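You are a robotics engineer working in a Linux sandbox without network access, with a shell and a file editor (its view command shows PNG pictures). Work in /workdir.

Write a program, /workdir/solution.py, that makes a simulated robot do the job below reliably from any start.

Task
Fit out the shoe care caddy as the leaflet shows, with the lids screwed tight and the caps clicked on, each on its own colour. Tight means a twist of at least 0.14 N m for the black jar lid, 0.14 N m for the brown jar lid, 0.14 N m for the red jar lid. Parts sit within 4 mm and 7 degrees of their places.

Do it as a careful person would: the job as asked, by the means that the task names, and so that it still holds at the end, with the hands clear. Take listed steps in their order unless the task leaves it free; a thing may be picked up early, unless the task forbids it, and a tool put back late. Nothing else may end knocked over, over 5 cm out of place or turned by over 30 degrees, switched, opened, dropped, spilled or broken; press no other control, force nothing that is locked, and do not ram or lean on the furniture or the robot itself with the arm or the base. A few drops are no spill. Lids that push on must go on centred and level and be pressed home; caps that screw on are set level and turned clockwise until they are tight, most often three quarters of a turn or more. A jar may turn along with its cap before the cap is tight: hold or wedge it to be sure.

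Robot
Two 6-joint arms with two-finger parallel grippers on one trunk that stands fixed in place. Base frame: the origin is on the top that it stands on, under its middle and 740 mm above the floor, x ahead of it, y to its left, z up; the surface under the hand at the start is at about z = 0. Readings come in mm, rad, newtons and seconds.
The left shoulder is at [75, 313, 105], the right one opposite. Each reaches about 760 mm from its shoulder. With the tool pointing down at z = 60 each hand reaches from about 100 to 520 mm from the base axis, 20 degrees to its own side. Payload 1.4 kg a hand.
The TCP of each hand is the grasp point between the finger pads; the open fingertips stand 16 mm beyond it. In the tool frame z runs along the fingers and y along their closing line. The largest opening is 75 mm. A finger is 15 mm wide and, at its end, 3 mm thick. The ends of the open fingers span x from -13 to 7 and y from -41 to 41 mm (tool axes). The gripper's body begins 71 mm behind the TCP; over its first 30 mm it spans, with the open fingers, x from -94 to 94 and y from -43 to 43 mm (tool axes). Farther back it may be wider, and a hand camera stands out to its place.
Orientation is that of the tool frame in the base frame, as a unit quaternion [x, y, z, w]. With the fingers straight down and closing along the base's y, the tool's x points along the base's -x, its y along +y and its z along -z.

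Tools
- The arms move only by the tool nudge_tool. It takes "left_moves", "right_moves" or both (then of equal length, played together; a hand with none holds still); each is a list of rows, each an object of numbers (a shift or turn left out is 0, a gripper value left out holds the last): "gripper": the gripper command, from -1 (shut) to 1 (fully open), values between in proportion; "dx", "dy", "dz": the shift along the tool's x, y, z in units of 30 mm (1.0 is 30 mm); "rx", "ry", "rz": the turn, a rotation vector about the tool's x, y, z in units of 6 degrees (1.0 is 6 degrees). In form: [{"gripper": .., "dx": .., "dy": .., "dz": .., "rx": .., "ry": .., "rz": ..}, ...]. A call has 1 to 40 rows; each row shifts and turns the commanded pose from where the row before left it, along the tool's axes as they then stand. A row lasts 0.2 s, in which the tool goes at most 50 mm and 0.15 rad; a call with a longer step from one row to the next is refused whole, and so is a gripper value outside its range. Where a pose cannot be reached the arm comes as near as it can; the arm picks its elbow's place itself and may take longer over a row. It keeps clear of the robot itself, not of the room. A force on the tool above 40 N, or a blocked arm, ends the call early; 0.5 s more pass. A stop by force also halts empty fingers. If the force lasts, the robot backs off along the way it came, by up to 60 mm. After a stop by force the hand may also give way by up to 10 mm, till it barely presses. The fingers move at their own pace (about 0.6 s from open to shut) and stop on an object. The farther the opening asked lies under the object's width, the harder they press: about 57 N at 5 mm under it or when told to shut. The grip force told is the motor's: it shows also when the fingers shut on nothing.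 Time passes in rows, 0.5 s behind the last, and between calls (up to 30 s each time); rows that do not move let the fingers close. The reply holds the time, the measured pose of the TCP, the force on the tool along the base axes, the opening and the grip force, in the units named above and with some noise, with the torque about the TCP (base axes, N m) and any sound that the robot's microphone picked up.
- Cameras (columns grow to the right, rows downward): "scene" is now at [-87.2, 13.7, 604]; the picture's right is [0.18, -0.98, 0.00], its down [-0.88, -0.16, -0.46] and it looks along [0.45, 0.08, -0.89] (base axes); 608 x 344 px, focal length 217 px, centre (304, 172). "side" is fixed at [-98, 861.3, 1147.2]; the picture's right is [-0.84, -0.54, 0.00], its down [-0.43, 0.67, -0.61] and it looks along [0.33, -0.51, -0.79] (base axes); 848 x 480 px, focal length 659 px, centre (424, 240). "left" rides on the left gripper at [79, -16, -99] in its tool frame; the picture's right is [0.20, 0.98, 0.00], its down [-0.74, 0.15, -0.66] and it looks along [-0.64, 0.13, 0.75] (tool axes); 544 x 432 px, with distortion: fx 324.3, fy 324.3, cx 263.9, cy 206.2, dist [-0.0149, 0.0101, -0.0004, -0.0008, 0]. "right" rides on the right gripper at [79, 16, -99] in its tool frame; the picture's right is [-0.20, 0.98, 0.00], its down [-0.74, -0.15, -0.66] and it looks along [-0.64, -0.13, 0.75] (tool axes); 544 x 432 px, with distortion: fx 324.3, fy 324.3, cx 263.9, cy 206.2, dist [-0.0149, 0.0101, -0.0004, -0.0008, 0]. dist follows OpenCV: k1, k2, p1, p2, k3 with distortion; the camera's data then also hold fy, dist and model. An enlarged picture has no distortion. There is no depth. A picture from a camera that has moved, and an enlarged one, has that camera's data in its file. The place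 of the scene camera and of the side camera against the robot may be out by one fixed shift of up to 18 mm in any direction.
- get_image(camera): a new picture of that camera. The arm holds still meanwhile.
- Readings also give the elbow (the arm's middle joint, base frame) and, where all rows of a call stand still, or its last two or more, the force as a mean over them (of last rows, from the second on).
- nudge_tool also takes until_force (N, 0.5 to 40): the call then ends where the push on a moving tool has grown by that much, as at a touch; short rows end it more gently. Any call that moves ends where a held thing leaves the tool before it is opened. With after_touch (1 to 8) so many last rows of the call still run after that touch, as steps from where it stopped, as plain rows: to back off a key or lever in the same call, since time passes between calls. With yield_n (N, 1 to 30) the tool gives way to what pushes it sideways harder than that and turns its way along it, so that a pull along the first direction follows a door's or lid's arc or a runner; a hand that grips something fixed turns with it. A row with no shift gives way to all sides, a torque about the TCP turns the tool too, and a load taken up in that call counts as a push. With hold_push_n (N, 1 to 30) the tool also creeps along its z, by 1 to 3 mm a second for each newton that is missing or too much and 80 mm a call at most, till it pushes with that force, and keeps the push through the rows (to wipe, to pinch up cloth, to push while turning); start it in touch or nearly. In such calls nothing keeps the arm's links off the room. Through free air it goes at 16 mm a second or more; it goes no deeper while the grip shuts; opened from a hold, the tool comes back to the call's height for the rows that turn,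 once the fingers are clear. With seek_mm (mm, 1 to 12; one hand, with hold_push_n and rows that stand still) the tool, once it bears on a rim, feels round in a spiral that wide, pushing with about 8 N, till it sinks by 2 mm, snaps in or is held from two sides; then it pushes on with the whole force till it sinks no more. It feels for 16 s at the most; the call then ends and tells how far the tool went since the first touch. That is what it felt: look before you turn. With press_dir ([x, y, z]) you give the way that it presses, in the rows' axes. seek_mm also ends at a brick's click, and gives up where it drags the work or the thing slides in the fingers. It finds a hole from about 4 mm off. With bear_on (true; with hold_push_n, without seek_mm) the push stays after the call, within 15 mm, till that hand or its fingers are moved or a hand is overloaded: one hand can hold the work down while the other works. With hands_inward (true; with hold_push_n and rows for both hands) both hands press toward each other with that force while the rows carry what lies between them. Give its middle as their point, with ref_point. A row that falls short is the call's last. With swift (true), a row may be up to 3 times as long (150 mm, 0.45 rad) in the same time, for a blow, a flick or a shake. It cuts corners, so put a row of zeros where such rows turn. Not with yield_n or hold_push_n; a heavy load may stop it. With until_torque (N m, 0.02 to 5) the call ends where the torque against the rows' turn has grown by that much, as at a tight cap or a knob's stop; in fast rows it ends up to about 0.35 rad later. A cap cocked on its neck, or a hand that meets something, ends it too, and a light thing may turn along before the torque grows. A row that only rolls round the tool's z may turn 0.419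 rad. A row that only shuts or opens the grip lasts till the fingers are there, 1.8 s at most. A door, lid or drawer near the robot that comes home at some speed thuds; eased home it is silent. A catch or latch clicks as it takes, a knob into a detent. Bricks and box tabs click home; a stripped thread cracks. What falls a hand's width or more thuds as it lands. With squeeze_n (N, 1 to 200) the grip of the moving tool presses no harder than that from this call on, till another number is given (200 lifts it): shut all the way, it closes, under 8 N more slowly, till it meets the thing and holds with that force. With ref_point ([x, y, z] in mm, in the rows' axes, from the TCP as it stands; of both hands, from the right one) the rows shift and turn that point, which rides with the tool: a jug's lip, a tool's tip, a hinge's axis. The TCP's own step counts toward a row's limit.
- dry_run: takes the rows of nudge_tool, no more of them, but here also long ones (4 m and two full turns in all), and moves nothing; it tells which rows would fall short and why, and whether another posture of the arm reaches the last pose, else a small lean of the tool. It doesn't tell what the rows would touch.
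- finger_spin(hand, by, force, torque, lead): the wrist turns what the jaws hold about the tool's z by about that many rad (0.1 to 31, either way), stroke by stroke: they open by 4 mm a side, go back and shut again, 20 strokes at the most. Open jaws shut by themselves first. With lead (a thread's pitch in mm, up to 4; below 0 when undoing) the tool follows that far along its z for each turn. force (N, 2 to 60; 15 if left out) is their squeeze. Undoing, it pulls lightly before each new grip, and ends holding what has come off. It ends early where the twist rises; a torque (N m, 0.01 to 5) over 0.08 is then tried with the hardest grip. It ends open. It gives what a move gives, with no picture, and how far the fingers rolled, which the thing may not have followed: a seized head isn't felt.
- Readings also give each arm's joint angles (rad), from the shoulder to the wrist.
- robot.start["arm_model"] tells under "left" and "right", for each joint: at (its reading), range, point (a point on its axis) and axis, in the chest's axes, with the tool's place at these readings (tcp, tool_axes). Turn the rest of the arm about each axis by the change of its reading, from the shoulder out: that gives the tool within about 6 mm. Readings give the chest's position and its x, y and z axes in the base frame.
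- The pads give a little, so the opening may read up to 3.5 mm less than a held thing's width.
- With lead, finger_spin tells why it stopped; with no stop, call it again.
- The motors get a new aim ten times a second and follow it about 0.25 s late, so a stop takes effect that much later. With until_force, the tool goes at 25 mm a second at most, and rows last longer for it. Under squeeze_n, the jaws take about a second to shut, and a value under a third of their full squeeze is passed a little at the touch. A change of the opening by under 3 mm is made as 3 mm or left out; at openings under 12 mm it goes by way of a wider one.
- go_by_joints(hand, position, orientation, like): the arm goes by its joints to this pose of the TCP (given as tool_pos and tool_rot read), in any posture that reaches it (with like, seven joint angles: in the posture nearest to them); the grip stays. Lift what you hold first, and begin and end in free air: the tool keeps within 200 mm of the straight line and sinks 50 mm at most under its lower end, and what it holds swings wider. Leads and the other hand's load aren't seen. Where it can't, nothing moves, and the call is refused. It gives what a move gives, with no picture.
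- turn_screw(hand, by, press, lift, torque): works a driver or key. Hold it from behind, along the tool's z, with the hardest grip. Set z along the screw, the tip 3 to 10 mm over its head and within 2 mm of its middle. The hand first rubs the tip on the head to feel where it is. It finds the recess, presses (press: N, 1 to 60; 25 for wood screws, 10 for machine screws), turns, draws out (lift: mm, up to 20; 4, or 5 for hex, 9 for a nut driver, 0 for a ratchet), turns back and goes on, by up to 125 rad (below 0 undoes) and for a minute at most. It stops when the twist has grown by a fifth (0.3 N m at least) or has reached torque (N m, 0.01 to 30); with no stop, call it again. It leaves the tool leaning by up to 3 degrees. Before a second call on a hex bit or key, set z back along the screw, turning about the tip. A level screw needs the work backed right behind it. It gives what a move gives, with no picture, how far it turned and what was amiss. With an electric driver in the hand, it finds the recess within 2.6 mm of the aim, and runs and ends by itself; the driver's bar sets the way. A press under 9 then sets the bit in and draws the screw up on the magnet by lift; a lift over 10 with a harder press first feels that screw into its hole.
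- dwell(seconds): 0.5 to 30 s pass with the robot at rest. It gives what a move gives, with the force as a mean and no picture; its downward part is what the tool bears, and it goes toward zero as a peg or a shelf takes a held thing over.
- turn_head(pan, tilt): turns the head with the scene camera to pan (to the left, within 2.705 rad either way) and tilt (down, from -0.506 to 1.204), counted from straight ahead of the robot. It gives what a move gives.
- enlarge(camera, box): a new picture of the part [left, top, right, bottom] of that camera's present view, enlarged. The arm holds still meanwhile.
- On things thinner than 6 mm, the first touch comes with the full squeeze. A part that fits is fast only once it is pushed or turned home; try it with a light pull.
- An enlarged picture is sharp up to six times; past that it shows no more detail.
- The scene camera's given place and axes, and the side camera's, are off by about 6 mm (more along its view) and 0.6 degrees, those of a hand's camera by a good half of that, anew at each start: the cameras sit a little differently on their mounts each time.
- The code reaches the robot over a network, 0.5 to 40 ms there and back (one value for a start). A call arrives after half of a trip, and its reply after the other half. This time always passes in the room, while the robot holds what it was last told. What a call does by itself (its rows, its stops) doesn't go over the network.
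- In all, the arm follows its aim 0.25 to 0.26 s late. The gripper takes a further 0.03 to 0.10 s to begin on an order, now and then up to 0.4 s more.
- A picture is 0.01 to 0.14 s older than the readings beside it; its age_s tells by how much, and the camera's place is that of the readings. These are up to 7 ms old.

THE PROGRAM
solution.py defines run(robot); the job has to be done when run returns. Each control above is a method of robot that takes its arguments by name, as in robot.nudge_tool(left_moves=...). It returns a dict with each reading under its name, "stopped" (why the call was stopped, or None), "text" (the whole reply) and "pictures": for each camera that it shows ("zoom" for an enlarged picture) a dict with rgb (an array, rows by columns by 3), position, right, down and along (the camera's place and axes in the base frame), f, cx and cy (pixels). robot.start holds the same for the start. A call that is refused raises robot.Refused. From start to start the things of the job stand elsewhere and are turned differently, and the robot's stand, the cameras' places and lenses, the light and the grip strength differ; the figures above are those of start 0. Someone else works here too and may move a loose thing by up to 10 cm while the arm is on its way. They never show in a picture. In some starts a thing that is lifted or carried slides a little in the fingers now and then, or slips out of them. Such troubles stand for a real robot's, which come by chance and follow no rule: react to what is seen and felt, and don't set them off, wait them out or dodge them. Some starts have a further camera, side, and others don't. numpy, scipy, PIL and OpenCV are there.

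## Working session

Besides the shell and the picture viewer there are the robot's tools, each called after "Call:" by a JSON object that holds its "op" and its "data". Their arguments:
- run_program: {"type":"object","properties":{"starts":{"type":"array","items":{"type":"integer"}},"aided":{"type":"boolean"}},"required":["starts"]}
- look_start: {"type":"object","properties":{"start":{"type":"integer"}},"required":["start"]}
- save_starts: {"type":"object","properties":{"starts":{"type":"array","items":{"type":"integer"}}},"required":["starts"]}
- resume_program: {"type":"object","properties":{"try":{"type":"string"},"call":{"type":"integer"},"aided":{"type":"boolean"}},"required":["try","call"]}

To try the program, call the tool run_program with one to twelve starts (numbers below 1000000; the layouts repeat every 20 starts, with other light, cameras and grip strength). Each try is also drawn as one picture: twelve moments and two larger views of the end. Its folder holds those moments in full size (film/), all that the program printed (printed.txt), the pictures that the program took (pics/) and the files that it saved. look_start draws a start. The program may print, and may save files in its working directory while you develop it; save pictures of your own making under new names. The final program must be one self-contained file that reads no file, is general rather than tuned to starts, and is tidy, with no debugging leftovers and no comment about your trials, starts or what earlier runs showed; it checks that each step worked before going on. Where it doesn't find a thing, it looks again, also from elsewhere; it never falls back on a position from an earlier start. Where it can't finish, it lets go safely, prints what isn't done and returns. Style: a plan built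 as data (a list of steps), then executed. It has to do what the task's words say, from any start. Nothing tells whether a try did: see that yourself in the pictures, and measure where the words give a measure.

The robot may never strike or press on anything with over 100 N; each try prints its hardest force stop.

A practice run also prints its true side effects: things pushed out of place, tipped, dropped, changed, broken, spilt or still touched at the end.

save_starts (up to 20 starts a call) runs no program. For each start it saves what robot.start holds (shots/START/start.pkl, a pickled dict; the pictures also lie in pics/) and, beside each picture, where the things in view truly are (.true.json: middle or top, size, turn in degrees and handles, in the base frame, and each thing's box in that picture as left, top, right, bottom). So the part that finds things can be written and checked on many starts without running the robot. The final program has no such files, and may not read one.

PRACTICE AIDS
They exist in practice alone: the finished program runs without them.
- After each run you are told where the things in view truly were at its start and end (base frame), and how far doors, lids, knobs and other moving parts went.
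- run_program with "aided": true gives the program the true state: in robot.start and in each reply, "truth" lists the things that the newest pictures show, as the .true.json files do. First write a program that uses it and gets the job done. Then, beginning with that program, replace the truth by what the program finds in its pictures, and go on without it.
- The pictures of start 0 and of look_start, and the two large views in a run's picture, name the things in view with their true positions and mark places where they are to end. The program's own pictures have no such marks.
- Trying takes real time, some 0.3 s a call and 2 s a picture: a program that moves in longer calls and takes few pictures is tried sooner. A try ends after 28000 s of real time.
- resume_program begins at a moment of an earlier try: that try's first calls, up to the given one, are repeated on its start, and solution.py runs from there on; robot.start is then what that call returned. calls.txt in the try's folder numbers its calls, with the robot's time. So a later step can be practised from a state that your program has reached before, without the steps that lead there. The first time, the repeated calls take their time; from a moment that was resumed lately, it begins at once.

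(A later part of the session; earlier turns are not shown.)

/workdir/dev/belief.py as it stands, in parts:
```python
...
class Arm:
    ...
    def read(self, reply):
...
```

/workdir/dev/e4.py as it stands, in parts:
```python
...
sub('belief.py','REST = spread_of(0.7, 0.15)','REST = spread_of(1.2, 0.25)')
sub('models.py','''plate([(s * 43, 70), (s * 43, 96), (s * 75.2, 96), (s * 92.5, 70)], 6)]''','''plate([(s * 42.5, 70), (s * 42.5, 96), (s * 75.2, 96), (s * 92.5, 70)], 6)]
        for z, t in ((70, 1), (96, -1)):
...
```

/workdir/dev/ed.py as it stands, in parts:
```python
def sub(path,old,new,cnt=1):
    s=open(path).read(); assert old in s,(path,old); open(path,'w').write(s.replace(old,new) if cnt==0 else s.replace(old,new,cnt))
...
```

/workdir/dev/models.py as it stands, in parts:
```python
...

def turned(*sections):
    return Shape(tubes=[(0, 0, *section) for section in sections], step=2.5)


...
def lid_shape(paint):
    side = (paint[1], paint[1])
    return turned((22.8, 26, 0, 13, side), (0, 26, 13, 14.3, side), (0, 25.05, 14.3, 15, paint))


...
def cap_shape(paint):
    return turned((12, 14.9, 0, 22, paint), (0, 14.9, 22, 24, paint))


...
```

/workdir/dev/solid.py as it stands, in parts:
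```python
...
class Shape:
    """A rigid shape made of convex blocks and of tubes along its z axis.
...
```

View /workdir/pics/m.png

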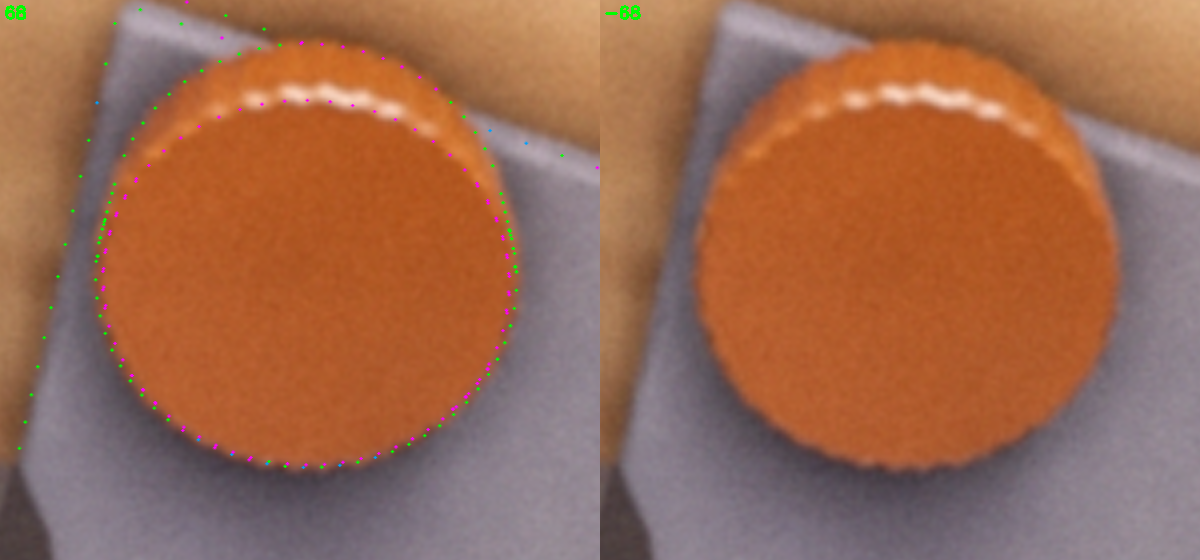

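```bash
cd /workdir/dev; python - <<'E'
from ed import *
import inspect,ed
print(open('ed.py').read())
E
cat planning.py belief.py
```

```text
def sub(path,old,new,cnt=1):
    s=open(path).read(); assert old in s,(path,old); open(path,'w').write(s.replace(old,new) if cnt==0 else s.replace(old,new,cnt))
def between(path,a,b,new):
    s=open(path).read(); i=s.index(a); j=len(s) if b is None else s.index(b,i); open(path,'w').write(s[:i]+new+s[j:])

from parts import *

# ---------------------------------------------------------------- planning

LEEWAY = 16.0  # the least clearance on the way
STAND = Shape(tubes=[(0, 0, 0, 55, 0, 70, DARK), (-20, 0, 0, 45, 70, 300, DARK), (-60, 0, 0, 60, 300, 600, DARK)],
              vague=[(box(15, 105, s * 195, s * 405, 0, 10), DARK) for s in BOTH], step=FAR)


@lru_cache(maxsize=None)
def gripper_skin(opening):
    """Points on the fingers and balls that fill the gripper: x, y, z and radius."""
    balls = [(x, y, -83, 12) for x in (-82, -63, -44, -25, -6) for y in (-33, -11, 11, 33)]
    balls += [(-44, 0, z, 36) for z in (-118, -150)] + [(x, 0, -110, 14) for x in (5, 30, 55)] + [(79, 0, -104, 30)]
    for z in np.linspace(FINGER[0, 0], FINGER[-1, 0], 14):
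        x0, x1, inner, outer = (np.interp(-z, -FINGER[:, 0], column) for column in FINGER.T[1:])
        for s in BOTH:
            balls += [(x, s * (opening / 2 + outer), z, 0) for x in np.linspace(x0, x1, int((x1 - x0) / 9) + 2)]
            balls += [(x, s * (opening / 2 + inner), z, 0) for x in (x0, x1)]
    return np.array(balls, float)


def arm_skin(arm, q, opening, load=None):
    """The balls that fill the arm at these readings; load is a part and its pose in the hand."""
    tool, points, spins = chain(arm.hand, arm.actual(q))
    hand = gripper_skin(round(opening))
    elbow, knuckle, wrist = points[2:5]
    balls = [np.c_[apply(tool, hand[:, :3]), hand[:, 3]],
             np.c_[[wrist, wrist + 55 * spins[4], knuckle, 0.7 * knuckle + 0.3 * elbow], [42, 38, 50, 42]]]
    if load:
        balls.append(np.c_[apply(tool @ load[1], load[0].skin), np.zeros(len(load[0].skin))])
    return np.vstack(balls)


def clearances(balls, bodies):
    """The gap between the balls and the table, and each body that is near them."""
    gaps = [(balls[:, 2] - balls[:, 3]).min()]
    for shape, frame in bodies:
        local = (balls[:, :3] - frame[:3, 3]) @ frame[:3, :3]
        near = np.maximum(shape.low - local, local - shape.high).max(1) < balls[:, 3] + 25
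        if near.any():
            gaps.append((shape.distance(local[near]) - balls[near, 3]).min())
    return np.array(gaps)


def own_room(hand, q):
    """The gap between the hand and the upper arm or its foot."""
    tool, points, _ = chain(hand, q)
    balls, gaps = apply(tool, [(79, -16 * SIDE[hand], -119), (-36, 0, -54)]), []
    for a, b, girth in ((points[1], points[2], 0), (points[0] * [1, 1, 0], points[0], 10)):
        share = np.clip((balls - a) @ (b - a) / ((b - a) @ (b - a)), 0, 1)
        gaps.append(np.linalg.norm(balls - a - share[:, None] * (b - a), axis=1) - [66, 112] - girth)
    return np.min(gaps)


def awkwardness(arm, q):
    """A cost for joint angles; infinite when they are out of reach."""
    if slack(q) < 0.03:
        return np.inf
    room = own_room(arm.hand, q) if q[2] > 1.8 else FAR
    if room < 11:
        return np.inf
    return (2 * np.exp(-slack(q) / 0.08) + 4 * np.exp(-(q[2] - LOW[2]) / 0.25) + 8 * np.exp(-room / 12)
            + 0.4 * q[4] ** 2 + 0.1 * q[5] ** 2)


@dataclass
class Stance:
    """Where the tool is as it takes or sets down a part, and the ways there."""
    rest: np.ndarray  # the part's pose
    tool: np.ndarray
    back: np.ndarray  # the open hand, drawn back
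    lifted: np.ndarray  # the hand with the part lifted clear
    cost: float
    sweep: float = 0.0  # how far the hand can turn a lid from here


@dataclass
class Leg:
    """One carry of a part, from a stance to a stance."""
    arm: Arm
    hold: np.ndarray  # the part's pose in the hand
    source: Stance
    target: Stance
    cost: float
    base: Thing = None  # what the part is set on; None for the table
    seat: np.ndarray = None  # its pose there


def holds(part, lying):
    """The poses that a part may have in the hand, with their costs, the best first."""
    tilts = range(-170, 181, 10) if lying else range(-20, 51, 10)
    found = [(0.3 * rank + min(((tilt - 15) / 35) ** 2, 1.5), inv(pose([x, 0, z], tool_axes(0, deg(tilt))) @ pose(-PAD)))
             for rank, (x, z) in enumerate(part.kind.spots) for tilt in tilts]
    return sorted(found, key=lambda entry: entry[0])


def twins(part, rest):
    """The poses in which a part looks the same and can be taken with a level grip."""
    if not part.kind.round:
        return [rest, rest @ pose(rotation=rot("z", np.pi))]
    if abs(rest[2, 2]) > 0.7:
        level, turns = -np.arctan2(rest[1, 0], rest[0, 0]) * np.sign(rest[2, 2]), np.arange(36) * 10
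    else:
        level, turns = np.arctan2(rest[2, 1], rest[2, 0]), (0, 180, 12, -12, 168, 192)
    return [rest @ pose(rotation=rot("z", level + deg(turn))) for turn in turns]


def stand_off(part, hold):
    """How far the hand draws back for its fingertips to clear the part."""
    points = apply(hold, part.skin)
    return float(np.clip(32 - points[np.abs(points[:, 0]) < 30, 2].min(), 40, 75))


class Planner:
    """Finds grasps and ways for one part among the bodies around it."""

    def __init__(self, part, bodies, room=2.0):
        self.part, self.bodies, self.memory = part, [*bodies, (STAND, np.eye(4))], {}
        self.room = room  # the least clearance at a grasp

    def crowding(self, arm, tool, opening, extra=()):
        """A cost for how near the hand comes to other things; infinite when it touches."""
        gaps = clearances(arm_skin(arm, arm.joints_for(tool), opening), [*self.bodies, *extra])
        return np.inf if gaps.min() < self.room else float(np.sum(4 * np.exp(-gaps / 4)))

    def options(self, arm, hold, rest, rise):
        """The stances for each twin of the pose, with only the cost of their joint angles."""
        back = pose([0, 0, -stand_off(self.part, hold)])
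        for twin in twins(self.part, rest):
            tool = twin @ inv(hold)
            stance = Stance(twin, tool, tool @ back, shifted(tool, rise * UP), np.inf)
            if tool[2, 2] < 0.35:
                stance.cost = awkwardness(arm, arm.joints_for(tool))
            if stance.cost < np.inf:
                ends = (awkwardness(arm, arm.joints_for(end)) for end in (stance.back, stance.lifted))
                stance.cost = max(stance.cost, *ends)
            yield stance

    def stance(self, arm, hold, rest, rise, margin, near=None):
        """The best stance at a pose of the part, or None; margin is the fingers' gap
        to the part when open, and near is a pose of the tool to keep close to."""
        options = [s for s in self.options(arm, hold, rest, rise) if s.cost < np.inf]
        for stance in options:
            stance.cost += 0 if near is None else 3 * gap(stance.tool, near)[1]
        best, opening = None, self.part.kind.width + 2 * margin
        for stance in sorted(options, key=lambda s: s.cost):
            if best and stance.cost >= best.cost:
                break
            stance.cost += self.crowding(arm, stance.tool, opening, [(self.part.shape, stance.rest)])
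            if stance.cost < (best.cost if best else np.inf):
                ways = (blend(stance.tool, stance.back, 0.4), stance.back, blend(stance.tool, stance.lifted, 0.5),
                        stance.lifted)
                stance.cost += max(self.crowding(arm, tool, opening) for tool in ways)
            if stance.cost < (best.cost if best else np.inf):
                best = stance
        return best

    def turning_stance(self, arm, hold, rest, rise, margin):
        """The stance from which the hand can turn a lid farthest clockwise, or None."""
        options, opening = list(self.options(arm, hold, rest, rise)), self.part.kind.width + 2 * margin
        for stance in options:
            if stance.cost < np.inf:
                stance.cost += self.crowding(arm, stance.tool, opening)
        best, best_cost = None, np.inf
        for first, stance in enumerate(options):
            for count in range(3, 10):
                costs = [options[first - k].cost for k in range(count + 1)]
                cost = 0.5 * (max(costs) + np.mean(costs)) + 14 / count
                if cost < best_cost and self.crowding(arm, stance.back, opening) < np.inf:
                    best, best_cost = replace(stance, cost=cost, sweep=deg(10 * count)), cost
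        return best

    def leg(self, arms, start, goal, lying=False, bound=np.inf):
        """The best carry between two sites, or None.  A site gives the stance for an arm and a hold."""
        best = None
        for arm in arms:
            for number, (cost, hold) in enumerate(holds(self.part, lying)):
                stances = []
                for site in (goal, start):
                    if cost < bound:
                        key = (site, arm.hand, lying, number)
                        if key not in self.memory:
                            self.memory[key] = site(arm, hold)
                        stances.append(self.memory[key])
                        cost += stances[-1].cost if stances[-1] else np.inf
                if cost < bound and self.way(arm, arm.joints_for(stances[1].lifted), arm.joints_for(stances[0].lifted),
                                             self.part.kind.width, (self.part, hold)):
                    best, bound = Leg(arm, hold, stances[1], stances[0], cost), cost
        return best

    def ladder(self, arm, q, opening, load):
        """Joint angles that climb from q, tipping the hand outward only as far as it has to."""
        def room(joints):
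            return clearances(arm_skin(arm, joints, opening, load), self.bodies).min()

        rungs, rooms = [q], [room(q)]
        for _ in range(16):
            tool = arm.tool_at(rungs[-1])
            pivot = apply(tool, load[1][:3, 3] if load else [0, 0, 16])
            swing, options = rot("z", rungs[-1][0]), []
            for tip, inward in ((0, 0), (4, 0), (0, 8), (8, 0), (4, 8), (12, 0), (8, 12), (0, -8), (8, -8), (4, -20)):
                turn = expm(-deg(tip) * swing[:, 1])
                joints = arm.joints_for(pose(pivot + 14 * UP - inward * swing[:, 0] + turn @ (tool[:3, 3] - pivot),
                                             turn @ tool[:3, :3]))
                if (slack(joints) >= min(0.05, slack(rungs[-1])) and joints[2] > min(0.6, rungs[-1][2] - 0.01)
                        and own_room(arm.hand, joints) >= min(15, own_room(arm.hand, rungs[-1]))):
                    options.append((room(joints), joints))
                    if options[-1][0] >= min(rooms[-1] - 0.5, LEEWAY):
                        break
            best = max(options, key=lambda entry: entry[0], default=(-np.inf, None))
            if best[0] < min(rooms[-1] - 0.5, 4.0):
                break
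            rooms.append(best[0])
            rungs.append(best[1])
        return rungs, rooms

    def free(self, arm, a, b, opening, load, leeway):
        count = int(np.abs((b - a) * [500, 500, 400, 280, 220, 160]).max() / 18) + 2
        probes = (a + (b - a) * (k + 1) / count for k in np.argsort(np.arange(1, count) * 0.618 % 1))
        return all(clearances(arm_skin(arm, q, opening, load), self.bodies).min() >= leeway and own_room(arm.hand, q) > 8
                   for q in probes)

    def way(self, arm, start, goal, opening, load=None):
        """Joint angles to pass from start to goal, or None."""
        (up, up_rooms), (down, down_rooms) = (self.ladder(arm, q, opening, load) for q in (start, goal))
        pairs = [(i, j) for i in range(len(up)) for j in range(len(down)) if min(up_rooms[i], down_rooms[j]) >= LEEWAY]
        pairs.sort(key=lambda pair: sum(pair) + 0.5 * max(pair))
        for i, j in pairs[:40:2] + pairs[40::6] + pairs[-1:]:
            if self.free(arm, up[i], down[j], opening, load, LEEWAY):
                return up[:i + 1] + down[j::-1]
        for i, j in pairs[-1:]:
            high = np.array([(up[i][0] + down[j][0]) / 2, 0.0, 1.3, 0.9, 0.0, (up[i][5] + down[j][5]) / 2])
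            if all(self.free(arm, q, high, opening, load, LEEWAY) for q in (up[i], down[j])):
                return up[:i + 1] + [high] + down[j::-1]
        return None
from models import *
from scipy.linalg import block_diag

# ------------------------------------------------------------------ belief
# The arms' readings, the cameras' places and the things' poses are all a little
# wrong.  One extended Kalman filter corrects them together from the pictures.


def spread_of(shift, turn):
    """Covariance of a twist from its standard deviations in mm and degrees."""
    return np.diag(np.square(np.r_[np.broadcast_to(shift, 3), deg(np.broadcast_to(turn, 3))]))


class Belief:
    def __init__(self):
        self.cover, self.members = np.zeros((0, 0)), []

    def enrol(self, member, cover):
        member.slot = slice(len(self.cover), len(self.cover) + len(cover))
        self.cover = block_diag(self.cover, cover)
        self.members.append(member)

    def redefine(self, slot, jacobian, noise):
        """The error in slot becomes a linear function of all errors, plus noise."""
        rows = jacobian @ self.cover
        self.cover[slot, :], self.cover[:, slot] = rows, rows.T
        self.cover[slot, slot] = rows @ jacobian.T + noise

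    def relative(self, viewer, thing):
        """The thing's pose seen from the viewer, with the Jacobian and covariance of its twist."""
        (eye, eye_jacobian), (frame, jacobian) = viewer.where(), thing.where()
        jacobian = jacobian - adjoint(inv(frame) @ eye) @ eye_jacobian
        return inv(eye) @ frame, jacobian, jacobian @ self.cover @ jacobian.T + spread_of(0.02, 0.005)

    def absorb(self, camera, thing, fitted, information, trust=1.0, with_prior=True):
        """Take in a measured pose; with_prior if it was fitted with the present belief as its prior."""
        expected, _, spread = self.relative(camera, thing)
        pull = with_prior * trust * np.linalg.solve(spread, twist_of(expected, fitted))
        weight, total = trust * information, np.zeros(len(self.cover))
        for _ in range(3):
            expected, jacobian, spread = self.relative(camera, thing)
            gain = self.cover @ jacobian.T @ np.linalg.inv(np.eye(6) + weight @ spread)
            step = gain @ (weight @ (twist_of(expected, fitted) + jacobian @ total) + pull) - total
            for member in self.members:
                member.correct(step[member.slot])
            total += step
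        self.cover -= gain @ weight @ jacobian @ self.cover
        self.cover = (self.cover + self.cover.T) / 2


class Node:
    """An uncertain pose, in the room or riding on a parent."""

    def __init__(self, belief, local, spread, parent=None):
        self.belief, self.local, self.parent = belief, local, parent
        belief.enrol(self, spread)

    @property
    def frame(self):
        return self.local if self.parent is None else self.parent.frame @ self.local

    def where(self):
        """The pose in the room, and how its twist depends on all errors."""
        jacobian = np.zeros((6, len(self.belief.cover)))
        jacobian[:, self.slot] = np.eye(6)
        if self.parent is None:
            return self.local, jacobian
        base, base_jacobian = self.parent.where()
        return base @ self.local, jacobian + adjoint(inv(self.local)) @ base_jacobian

    def correct(self, step):
        self.local = nudged(self.local, step)

    def loosen(self, spread):
        self.belief.cover[self.slot, self.slot] += spread

    def put(self, local, spread, parent=None):
        """Forget the pose and begin anew."""
        self.local, self.parent = local, parent
        self.belief.redefine(self.slot, np.zeros((6, len(self.belief.cover))), spread)

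    def ride(self, parent, spread):
        """Keep the present pose, but go with another parent (None: the room) from now on."""
        local, jacobian = self.where() if parent is None else self.belief.relative(parent, self)[:2]
        self.belief.redefine(self.slot, jacobian, spread)
        self.local, self.parent = local, parent


class Thing(Node):
    finest = 1.3  # px a mm; beyond that the rounding of its edges shows

    def __init__(self, belief, name, shape):
        super().__init__(belief, np.eye(4), np.zeros((6, 6)))
        self.name, self.shape, self.known, self.done = name, shape, False, False


class Arm:
    """An arm's readings, and a model of how far they are from the truth: an offset
    of each joint, the sag of three joints, and a rest that changes as it moves."""

    REST = spread_of(1.2, 0.25)
    finest = 5.0
    MOUNT = {"left": (-0.59897, -0.48817, 1.30398), "right": (-0.51452, -0.63244, 1.6899)}

    def __init__(self, belief, hand):
        self.belief, self.hand = belief, hand
        self.errors, self.q, self.reading, self.opening, self.load = np.zeros(15), None, None, 75.0, None
        self.aimed = None  # what it would read in free air under its present command
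        belief.enrol(self, block_diag(np.diag(deg([3, 3, 3, 3, 3, 4.5, 1, 1, 1]) ** 2), self.REST))
        mount = pose([79.1, -16.4 * SIDE[hand], -98.9], expm(self.MOUNT[hand]))
        self.camera = Node(belief, mount, spread_of([2.5, 2.5, 4.5], 0.3), self)

    def read(self, reply):
        hand, before = self.hand, self.q
        self.reading = pose(reply[hand + "_tool_pos"], Rotation.from_quat(reply[hand + "_tool_rot"]).as_matrix())
        self.opening, self.force = reply[hand + "_grip_width"], np.array(reply[hand + "_force"])
        self.moment = np.array(reply[hand + "_moment"])
        self.q = inverse(hand, self.reading)
        if self.q is None:
            self.q = joints_of(hand, reply[hand + "_joint angles"])
        moved = 0.0 if before is None else np.linalg.norm(self.q - before)
        if moved > 0.003:
            keep, rest = 0.985 * np.exp(-moved / 1.2), slice(self.slot.start + 9, self.slot.stop)
            jacobian = keep * np.eye(len(self.belief.cover))[rest]
            self.belief.redefine(rest, jacobian, (1 - keep ** 2) * self.REST)
            self.errors[9:] *= keep

    def bends(self, q):
        """How the true joint angles depend on the offsets and sags."""
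        upper, fore, hand = np.sin(q[1]), np.sin(q[1] + q[2] - FORE_BEND), np.sin(q[1] + q[2] + q[3])
        levers = [upper + 0.7 * fore + 0.2 * hand, fore + 0.3 * hand, hand]
        return np.c_[np.eye(6), np.eye(6)[:, 1:4] * levers]

    def actual(self, q):
        return q + self.bends(q) @ self.errors[:9]

    def tool_at(self, q):
        return nudged(forward(self.hand, self.actual(q)), self.errors[9:])

    def joints_for(self, tool):
        """The readings at which the tool truly has this pose, or None."""
        actual = inverse(self.hand, nudged(tool, -self.errors[9:]))
        if actual is None:
            return None
        return actual - self.bends(actual - self.errors[:6]) @ self.errors[:9]

    @property
    def frame(self):
        return self.tool_at(self.q)

    def where(self):
        frame = self.frame
        _, points, spins = chain(self.hand, self.actual(self.q))
        by_joint = np.vstack([(np.cross(spins, frame[:3, 3] - points) @ frame[:3, :3]).T, (spins @ frame[:3, :3]).T])
        jacobian = np.zeros((6, len(self.belief.cover)))
        jacobian[:, self.slot] = np.c_[by_joint @ self.bends(self.q), np.eye(6)]
        return frame, jacobian

    def correct(self, step):
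        self.errors += step

    @property
    def shape(self):
        return gripper_shape(round(self.opening * 2) / 2)

    def links(self):
        """Rough bodies for the upper arm, the forearm and the wrist."""
        _, points, spins = chain(self.hand, self.actual(self.q))
        ways = unit(np.diff(points[1:5], axis=0))
        return [(shape, pose(point, np.array([np.cross(spins[1], way), spins[1], way]).T))
                for shape, point, way in zip(LINKS, points[1:], ways)]
```

```bash
cd /workdir/dev; cat kin.py solid.py; cat offl.py mock.py
```

```text
import numpy as np
from scipy.spatial.transform import Rotation

# ---------------------------------------------------------------- geometry

def rot(axis, angle):
    c, s = np.cos(angle), np.sin(angle)
    if axis == "x":
        return np.array([[1, 0, 0], [0, c, -s], [0, s, c]])
    if axis == "y":
        return np.array([[c, 0, s], [0, 1, 0], [-s, 0, c]])
    return np.array([[c, -s, 0], [s, c, 0], [0, 0, 1]])


def expm(vector):
    return Rotation.from_rotvec(vector).as_matrix()


def logm(matrix):
    return Rotation.from_matrix(matrix[:3, :3]).as_rotvec()


def pose(position=(0, 0, 0), rotation=None):
    out = np.eye(4)
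    out[:3, 3] = position
    if rotation is not None:
        out[:3, :3] = rotation
    return out


def inv(frame):
    return pose(-frame[:3, :3].T @ frame[:3, 3], frame[:3, :3].T)


def apply(frame, points):
    return np.asarray(points, float) @ frame[:3, :3].T + frame[:3, 3]


def shifted(frame, shift):
    return pose(frame[:3, 3] + shift, frame[:3, :3])


def unit(vector):
    vector = np.asarray(vector, float)
    return vector / (np.linalg.norm(vector, axis=-1, keepdims=True) + 1e-12)


def wrap(angle):
    return (angle + np.pi) % (2 * np.pi) - np.pi


def blend(a, b, share):
    return pose(a[:3, 3] + share * (b[:3, 3] - a[:3, 3]),
                a[:3, :3] @ expm(share * logm(a[:3, :3].T @ b[:3, :3])))


def gap(a, b):
    """Distance (mm) and angle (rad) between two poses."""
    return np.linalg.norm(a[:3, 3] - b[:3, 3]), np.linalg.norm(logm(a[:3, :3].T @ b[:3, :3]))


DOWN = np.diag([-1.0, 1.0, -1.0])
UP = np.array([0.0, 0.0, 1.0])
deg = np.radians


def tool_axes(heading, tilt=0.0, lean=0.0):
    """Fingers down; the camera looks toward heading and the fingers tilt that way."""
    return rot("z", heading) @ rot("x", lean) @ rot("y", -tilt) @ DOWN


# -------------------------------------------------------------- kinematics
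# Joints: swing, shoulder, elbow, wrist pitch, wrist lean, roll, all with the
# same sense on both arms.

SIDE = {"left": 1.0, "right": -1.0}
UPPER, FORE, FORE_BEND, WRIST = 264.0, np.hypot(245.0, 60.0), np.arctan2(60.0, 245.0), 74.0
TOOL = np.array([44.0, 0.0, 166.3])
LOW = np.array([-2.4, -1.5, 0.33, -1.5, -1.45, -2.03])
HIGH = np.array([2.4, 2.0, 3.0, 1.52, 1.45, 2.03])


def joints_of(hand, reading):
    q, s = reading, SIDE[hand]
    return np.array([-s * q[0], q[1], q[3], q[4], s * (q[5] - np.pi / 2), s * q[6]])


def chain(hand, q):
    """Tool pose, with a point on each joint's axis and those axes."""
    base = np.array([60.0, 300.0 * SIDE[hand], 105.0])
    swing = rot("z", q[0])
    shoulder = base + 20.0 * swing[:, 0]
    elbow = shoulder + UPPER * swing @ rot("y", q[1])[:, 2]
    knuckle = elbow + FORE * swing @ rot("y", q[1] + q[2] - FORE_BEND)[:, 2]
    pitched = swing @ rot("y", q[1] + q[2] + q[3] - np.pi)
    wrist = knuckle - WRIST * pitched[:, 2]
    leaned = pitched @ rot("x", q[4])
    axes = leaned @ rot("z", q[5]) @ DOWN
    points = np.array([base, shoulder, elbow, knuckle, wrist, wrist])
    spins = np.array([UP, swing[:, 1], swing[:, 1], swing[:, 1], pitched[:, 0], leaned[:, 2]])
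    return pose(wrist + axes @ TOOL, axes), points, spins


def forward(hand, q):
    return chain(hand, q)[0]


def inverse(hand, tool):
    """Joint angles for a tool pose, or None when it is too far away."""
    wrist = tool[:3, 3] - tool[:3, :3] @ TOOL - [60.0, 300.0 * SIDE[hand], 105.0]
    swing = np.arctan2(wrist[1], wrist[0])
    m = rot("z", -swing) @ tool[:3, :3] @ DOWN
    pitch = np.arctan2(m[0, 2], m[2, 2])
    lean = -np.arcsin(np.clip(m[1, 2], -1, 1))
    roll = np.arctan2(m[1, 0], m[1, 1])
    r = np.hypot(wrist[0], wrist[1]) - 20.0 + WRIST * np.sin(pitch)
    z = wrist[2] + WRIST * np.cos(pitch)
    cosine = (r * r + z * z - UPPER ** 2 - FORE ** 2) / (2 * UPPER * FORE)
    if abs(cosine) > 1:
        return None
    bend = np.arccos(cosine)
    shoulder = np.arctan2(r, z) - np.arctan2(FORE * np.sin(bend), UPPER + FORE * cosine)
    elbow = bend + FORE_BEND
    return np.array([swing, shoulder, elbow, pitch + np.pi - shoulder - elbow, lean, roll])


def slack(q):
    """How far the joints are from their limits (below 0: out of reach)."""
    return -1.0 if q is None else float(min((q - LOW).min(), (HIGH - q).min()))
from kin import *
import cv2
from scipy.ndimage import distance_transform_edt
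from scipy.spatial import ConvexHull

# ------------------------------------------------------------------ solids

FAR = 1e6


class Shape:
    """A rigid shape made of convex blocks and of tubes along its z axis.

    A block is (corners, colour); a tube is (x, y, inner radius, outer radius,
    z0, z1, colour).  A colour is RGB, or a pair of them for tops and sides; NaN if unknown.
    Vague blocks take up room, but have no edges to look for.  On a glossy shape
    any face may be the brightest.
    """

    def __init__(self, blocks=(), tubes=(), step=4.0, vague=(), glossy=False):
        sharp, blocks, self.glossy = len(blocks), [*blocks, *vague], glossy
        self.tubes = np.array([t[:6] for t in tubes], float).reshape(-1, 6)
        self.colours = np.array([self._pair(p[-1]) for p in [*blocks, *tubes]])
        self.palette = np.unique([c for c in self.colours.reshape(-1, 3) if np.isfinite(c).all()], axis=0)
        faces, points, tangents, self.corners = [], [np.zeros((0, 3))], [np.zeros((0, 3))], []
        for corners, _ in blocks:
            corners = np.array(corners, float)
            hull = ConvexHull(corners)
            faces.append(np.unique(hull.equations.round(4) + 0.0, axis=0))
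            self.corners.append(corners)
            on = (np.abs(corners @ faces[-1][:, :3].T + faces[-1][:, 3]) < 0.05) & (len(faces) <= sharp)
            for i, j in zip(*np.nonzero(np.triu(on.astype(int) @ on.T >= 2, 1))):
                count = int(np.linalg.norm(corners[j] - corners[i]) / step + 0.6)
                share = (np.arange(count)[:, None] + 0.5) / max(count, 1)
                points.append(corners[i] + share * (corners[j] - corners[i]))
                tangents.append(np.tile(unit(corners[j] - corners[i]), (count, 1)))
        self.planes = np.tile([0, 0, 1.0, -FAR], (len(faces), max(map(len, faces), default=0), 1))
        for k, face in enumerate(faces):
            self.planes[k, :len(face)] = face
        for x, y, inner, outer, z0, z1 in self.tubes:
            self.corners.append(np.array([(x + outer * np.cos(a), y + outer * np.sin(a), z)
                                          for a in np.arange(12) * np.pi / 6 for z in (z0, z1)]))
            for radius in {inner, outer} - {0.0}:
                a = np.linspace(0, 2 * np.pi, max(20, int(2 * np.pi * radius / step)), endpoint=False)
                for z in (z0, z1):
                    points.append(np.c_[x + radius * np.cos(a), y + radius * np.sin(a), z + 0 * a])
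                    tangents.append(np.c_[-np.sin(a), np.cos(a), 0 * a])
        self.points, self.tangents, self.step = np.vstack(points), np.vstack(tangents), step
        every = np.vstack(self.corners)
        self.low, self.high = every.min(0), every.max(0)
        self.middle = (self.low + self.high) / 2
        self.radius = np.linalg.norm(self.high - self.low) / 2

    @staticmethod
    def _pair(colour):
        colour = np.array(colour, float)
        return colour if colour.ndim == 2 else np.array([colour, 0.8 * colour])

    def edges(self, eye):
        """Points and tangents of the creases, and of the outline seen from eye."""
        points, tangents = [self.points], [self.tangents]
        for x, y, _, outer, z0, z1 in self.tubes:
            away = np.hypot(eye[0] - x, eye[1] - y)
            count = int((z1 - z0) / self.step + 0.5)
            if away > outer and count:
                z = z0 + (np.arange(count) + 0.5) / count * (z1 - z0)
                for sign in (-1, 1):
                    a = np.arctan2(eye[1] - y, eye[0] - x) + sign * np.arccos(outer / away)
                    points.append(np.c_[x + outer * np.cos(a) + 0 * z, y + outer * np.sin(a) + 0 * z, z])
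                    tangents.append(np.tile(UP, (count, 1)))
        return np.vstack(points), np.vstack(tangents)

    def cast(self, eye, rays):
        """For each ray: the distance to the first hit, the normal there and the piece hit."""
        depths, normals = [], []
        with np.errstate(divide="ignore", invalid="ignore"):
            if len(self.planes):
                rate = np.einsum("ki,mpi->kmp", rays, self.planes[..., :3])
                t = -(self.planes[..., :3] @ eye + self.planes[..., 3]) / (rate + 1e-12)
                entries = np.where(rate < -1e-12, t, -FAR)
                first = entries.max(2)
                hit = (first < np.where(rate >= -1e-12, t, FAR).min(2)) & (first > 0)
                depths.append(np.where(hit, first, FAR))
                normals.append(self.planes[np.arange(len(self.planes)), entries.argmax(2), :3])
            if len(self.tubes):
                x, y, inner, outer, z0, z1 = self.tubes.T
                ox, oy = eye[0] - x, eye[1] - y
                dx, dy, dz = rays.T[:, :, None]
                a, b = dx * dx + dy * dy, dx * ox + dy * oy
                best = np.full(b.shape, FAR)
                normal = np.zeros(b.shape + (3,))
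                for radius, sign in ((outer, -1), (inner, 1)):
                    t = (-b + sign * np.sqrt(b * b - a * (ox * ox + oy * oy - radius ** 2))) / a
                    z = eye[2] + t * dz
                    hit = (t > 0) & (t < best) & (z >= z0) & (z <= z1) & (radius > 0)
                    best[hit] = t[hit]
                    normal[hit] = -sign * unit(np.stack([ox + t * dx, oy + t * dy, 0 * t], -1)[hit])
                t = (np.where(dz < 0, z1, z0) - eye[2]) / dz
                off = np.hypot(ox + t * dx, oy + t * dy)
                hit = (t > 0) & (t < best) & (off >= inner) & (off <= outer)
                best[hit] = t[hit]
                normal[hit] = (-np.sign(dz) + 0 * t)[hit][:, None] * UP
                depths.append(best)
                normals.append(normal)
        depths, normals = np.hstack(depths), np.hstack(normals)
        piece, row = depths.argmin(1), np.arange(len(rays))
        return depths[row, piece], normals[row, piece], piece

    def distance(self, points):
        """A lower bound of the distance from each point to the shape (below 0: inside)."""
        best = np.full(len(points), FAR)
        if len(self.planes):
            out = np.einsum("ki,mpi->kmp", points, self.planes[..., :3]) + self.planes[..., 3]
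            best = out.max(2).min(1)
        if len(self.tubes):
            x, y, inner, outer, z0, z1 = self.tubes.T
            off = np.hypot(points[:, :1] - x, points[:, 1:2] - y)
            across = np.maximum(off - outer, np.where(inner > 0, inner - off, -FAR))
            along = np.maximum(z0 - points[:, 2:], points[:, 2:] - z1)
            out = np.where((across > 0) & (along > 0), np.hypot(across, along), np.maximum(across, along))
            best = np.minimum(best, out.min(1))
        return best


def box(x0, x1, y0, y1, z0, z1):
    return np.array([(x, y, z) for x in (x0, x1) for y in (y0, y1) for z in (z0, z1)], float)


def plate(outline, thickness):
    """Corners of an upright plate with this convex outline in x and z."""
    return [(x, y, z) for x, z in outline for y in (-thickness / 2, thickness / 2)]


TABLE_COLOUR = np.array([180.0, 138.0, 90.0])


def trace(bodies, eye, rays, flat=False):
    """Distance, expected colour and body number (-1: the table) along each ray.
    With flat, each face has either the colour of a top or that of a side."""
    depth = np.where(rays[:, 2] < -0.02, eye[2] / np.maximum(-rays[:, 2], 0.02), FAR / 2)
    colour = np.tile(TABLE_COLOUR, (len(rays), 1))
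    owner = np.full(len(rays), -1)
    for number, (shape, frame) in enumerate(bodies):
        to = apply(frame, shape.middle) - eye
        near = np.nonzero(to @ to - np.maximum(rays @ to, 0) ** 2 < shape.radius ** 2)[0]
        if not len(near):
            continue
        t, normal, piece = shape.cast(apply(inv(frame), eye), rays[near] @ frame[:3, :3])
        first = t < depth[near]
        rows, lit = near[first], np.clip(normal[first] @ frame[2, :3], 0, 1)[:, None]
        depth[rows], owner[rows], lit = t[first], number, lit.round() if flat else lit
        colour[rows] = lit * shape.colours[piece[first], 0] + (1 - lit) * shape.colours[piece[first], 1]
    return depth, colour, owner
from vv import *
from handling import *
import devlog
class R:
    def __init__(s,st=12): s.start=pickle.load(open(f'/workdir/shots/{st}/start.pkl','rb'))
def job_at(run,call):
    return refresh(restore(R(),run,call))
from dbg import *
import devlog
from survey import *
import h6,g6
class Mock:
    def __init__(s,st):
        s.L=load(f'005_start{st}'); s.start=pickle.load(open(f'/workdir/shots/{st}/start.pkl','rb')); s.r=dict(s.start)
    def nudge_tool(s,**k):
        for h in SIDE:
            T=pose(s.r[h+'_tool_pos'],Rotation.from_quat(s.r[h+'_tool_rot']).as_matrix())
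            for row in k.get(h+'_moves',[]): T=nudged(T,np.array([row.get(n,0) for n in 'dx dy dz rx ry rz'.split()])*np.repeat([30,deg(6)],3))
            s.r[h+'_tool_pos']=T[:3,3]; s.r[h+'_tool_rot']=Rotation.from_matrix(T[:3,:3]).as_quat()
        return s.r
    def turn_head(s,**k): return s.r
    def get_image(s,camera): return {'pictures':{'scene':s.L[0]}}
    def enlarge(s,camera,box):
        w=s.L[0]; z=608/(box[2]-box[0]); f=w['f']*z; cx=(w['cx']-box[0])*z; cy=(w['cy']-box[1])*z
        out=None
        def warp(p):
            k=p['f']/f; M=np.array([[k,0,p['cx']-0.5-k*(cx-0.5)],[0,k,p['cy']-0.5-k*(cy-0.5)]])
            fl=cv2.INTER_CUBIC|cv2.WARP_INVERSE_MAP
            return cv2.warpAffine(p['rgb'],M,(608,344),flags=fl),cv2.warpAffine(np.ones((344,608),np.uint8),M,(608,344),flags=cv2.INTER_NEAREST|cv2.WARP_INVERSE_MAP)>0
        out=warp(w)[0].astype(np.float32)
        for im,m in sorted((warp(p) for p in s.L[1:4]),key=lambda e:e[1].sum()):
            m=cv2.erode(m.astype(np.uint8),np.ones((5,5)))>0
            if m.sum()>100: out[m]=im[m]*(np.median(out[m],0)/np.median(im[m],0))
        return {'pictures':{'zoom':{**w,'rgb':out.clip(0,255).astype(np.uint8),'f':f,'cx':cx,'cy':cy}}}
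if __name__=='__main__':
    import shutil
    for st in eval(sys.argv[1]):
        d=f'/workdir/runs/m{st}_'; shutil.rmtree(d,ignore_errors=True); os.makedirs(d); os.chdir(d); D.f=None; D.views=0
        m=Mock(st); s=Survey(m); s.calibrate=lambda arm:None; t0=time.process_time(); s.survey()
        cam,T=g6.headcal(m.L); out=[]
        for n,t in s.things.items():
            k=[x for x in T if x.split()[0]==n.split()[0] and x.split()[-1]==n.split()[-1]] if n!='caddy' else ['shoe care caddy']
            if not t.known: out.append(f'MISSING {n}')
            elif k:
                e=apply(cam@inv(s.head.frame)@t.frame,t.shape.middle)-T[k[0]]['centre']
                if np.linalg.norm(e)>7: out.append(f'{n} {e.round()}')
        print(st,f'{time.process_time()-t0:.0f}s',D.views,out,flush=True)
```

```bash
cd /workdir/dev; python - <<'E'
from ed import *
sub('models.py','''def turned(*sections):
    return Shape(tubes=[(0, 0, *section) for section in sections], step=2.5)''','''def turned(*sections, glossy=False):
    return Shape(tubes=[(0, 0, *section) for section in sections], step=2.5, glossy=glossy)''')
sub('models.py','(0, 25.05, 14.3, 15, paint))','(0, 25.05, 14.3, 15, paint), glossy=True)')
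sub('models.py','(0, 14.9, 22, 24, paint))','(0, 14.9, 22, 24, paint), glossy=True)')
E
cat refit.py
```

```text
"""offline refit of logged views using a checkpoint's covariance"""
from vv import *
from handling import *
import devlog
class R: start=None
def job_at(run,call):
    job,_,_=pickle.load(open(f'{rundir(run)}/ck/{call}.pkl','rb')); 
    S=shapes()
    for n,t in job.things.items(): t.shape=S[n]; t.__dict__.setdefault('done',False)
    return job
def refit(run,n,name,sig=(2,0.4),riders=(),finest=1.3,shift=None):
    v,p,fits=loadview(run,n); S=shapes()
    B={k:(S[k],f) for k,f in p['things'].items()}
    for h,(f,o,_) in p['arms'].items(): B[h]=(gripper_shape(round(o)),f)
    balance(v,list(B.values()))
    shape,frame=B.pop(name); rd=[(B[k][0],inv(frame)@B.pop(k)[1]) for k in riders]; others=list(B.values())
    f0=frame
    if shift is not None: frame=nudged(frame,np.array(shift,float))
    e=lambda f: outline(w,shape,f,others,rd)
    w=v; pts=e(frame)[0]; scale=v.f*np.mean(1/np.linalg.norm(apply(frame,pts)-v.frame[:3,3],axis=1))
    if scale>1.2*finest: w=v.shrunk(scale/finest)
    fit=search(w,e,frame,spread_of(*sig)); t=twist_of(f0,fit.frame)
    LAST[:]=[v,w,fit,e]
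    return f'{fit.share:.2f} {fit.merit:.2f} n{fit.count} sc{scale:.1f} {t[:3]} {np.degrees(t[3:])}'
LAST=[]
def draw(k=1.6):
    v,w,fit,e=LAST; im=cv2.resize(v.rgb,None,fx=k,fy=k,interpolation=cv2.INTER_CUBIC); E=e(fit.frame)
    found,q,_=find_edges(w,fit.frame,E,2)
    for p,ff,qq,ei in zip(v.project(apply(fit.frame,E[0])),found,q,E[3]):
        c=(0,255,0) if qq>0 and abs(ff)<1.2 else (0,160,255) if qq>0 or ei>1 else (255,0,255)
        cv2.circle(im,tuple(np.round(((p+0.5)*k-0.5)*16).astype(int)),28,c,-1,cv2.LINE_AA,4)
    return im
if __name__=='__main__':
  ims=[]
  for n in (38,39):
    print(refit('019',n,'caddy',riders=('first divider','second divider','handle panel'),finest=1.3)); ims.append(draw())
  montage(ims,2)
```

Call:
{"op": "resume_program", "data": {"try": "025_start12", "call": 256, "aided": true}}

```text
start 12: the program crashed; ended at 689 s after 91 calls; force stops 0; side effects: jar brown is still touched; picture: runs/028_start12/film.png
truly, at the start (base frame, mm): shoe care caddy middle [330.0, 9.0, 25.0], turned -96.0 degrees; slotted divider middle [337.0, 333.0, 29.0], turned -90.0 degrees; slotted divider middle [282.0, 333.0, 29.0], turned -90.0 degrees; handle panel middle [392.0, 333.0, 66.0], turned -90.0 degrees; black dauber middle [215.0, 368.0, 64.0], turned -90.0 degrees; brown dauber middle [215.0, 298.0, 64.0], turned -90.0 degrees; red dauber middle [215.0, 438.0, 64.0], turned -90.0 degrees; shoe horn middle [215.0, 233.0, 64.0], turned -90.0 degrees; black polish jar middle [293.0, -210.0, 31.0], turned -90.0 degrees; brown polish jar middle [293.0, -293.0, 31.0], turned -90.0 degrees; red polish jar middle [280.0, -363.0, 31.0], turned 16.0 degrees; white cleaner bottle middle [378.0, -323.0, 55.0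], turned -90.0 degrees; blue gloss bottle middle [374.0, -394.0, 55.0], turned 24.0 degrees; black jar lid middle [170.0, -284.0, 15.0], turned -80.0 degrees; brown jar lid middle [193.0, -382.0, 16.0], turned -156.0 degrees; red jar lid middle [210.0, -210.0, 16.0], turned -90.0 degrees
truly, at the end (base frame, mm): shoe care caddy middle [355.0, 3.0, 25.0], turned -95.0 degrees; slotted divider middle [359.0, 50.0, 29.0], turned 175.0 degrees; slotted divider middle [350.0, -45.0, 29.0], turned 175.0 degrees; handle panel middle [354.0, 2.0, 66.0], turned 85.0 degrees; black dauber middle [215.0, 368.0, 64.0], turned -90.0 degrees; brown dauber middle [215.0, 298.0, 64.0], turned -90.0 degrees; red dauber middle [215.0, 438.0, 64.0], turned -90.0 degrees; shoe horn middle [215.0, 233.0, 64.0], turned -90.0 degrees; black polish jar middle [318.0, 101.0, 31.0], turned -179.0 degrees; brown polish jar middle [318.0, 12.0, 39.0], turned 3.0 degrees; red polish jar middle [301.0, -88.0, 31.0], turned 77.0 degrees; white cleaner bottle middle [378.0, -323.0, 55.0], turned -90.0 degrees; blue gloss bottle middle [374.0, -394.0, 55.0], turned 24.0 degrees; black jar lid middle [318.0, 101.0, 50.0], turned -62.0 degrees; brown jar lid middle [324.0, 18.0, 57.0], turned -16.0 degrees; red jar lid middle [210.0, -210.0, 16.0], turned -90.0 degrees
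Traceback (most recent call last):
  File "solution.py", line 20, in run
    if step.action=='screw': s.screw(part)
                             ~~~~~~~^^^^^^
  File "/workdir/dev/handling.py", line 275, in screw
    twist, sunk = self.stroke(leg, 30 if hard else 10, sunk)
                  ~~~~~~~~~~~^^^^^^^^^^^^^^^^^^^^^^^^^^^^^^^
  File "/workdir/dev/handling.py", line 255, in stroke
    raise Trouble("the fingers missed the lid")
rig.Trouble: the fingers missed the lid
```

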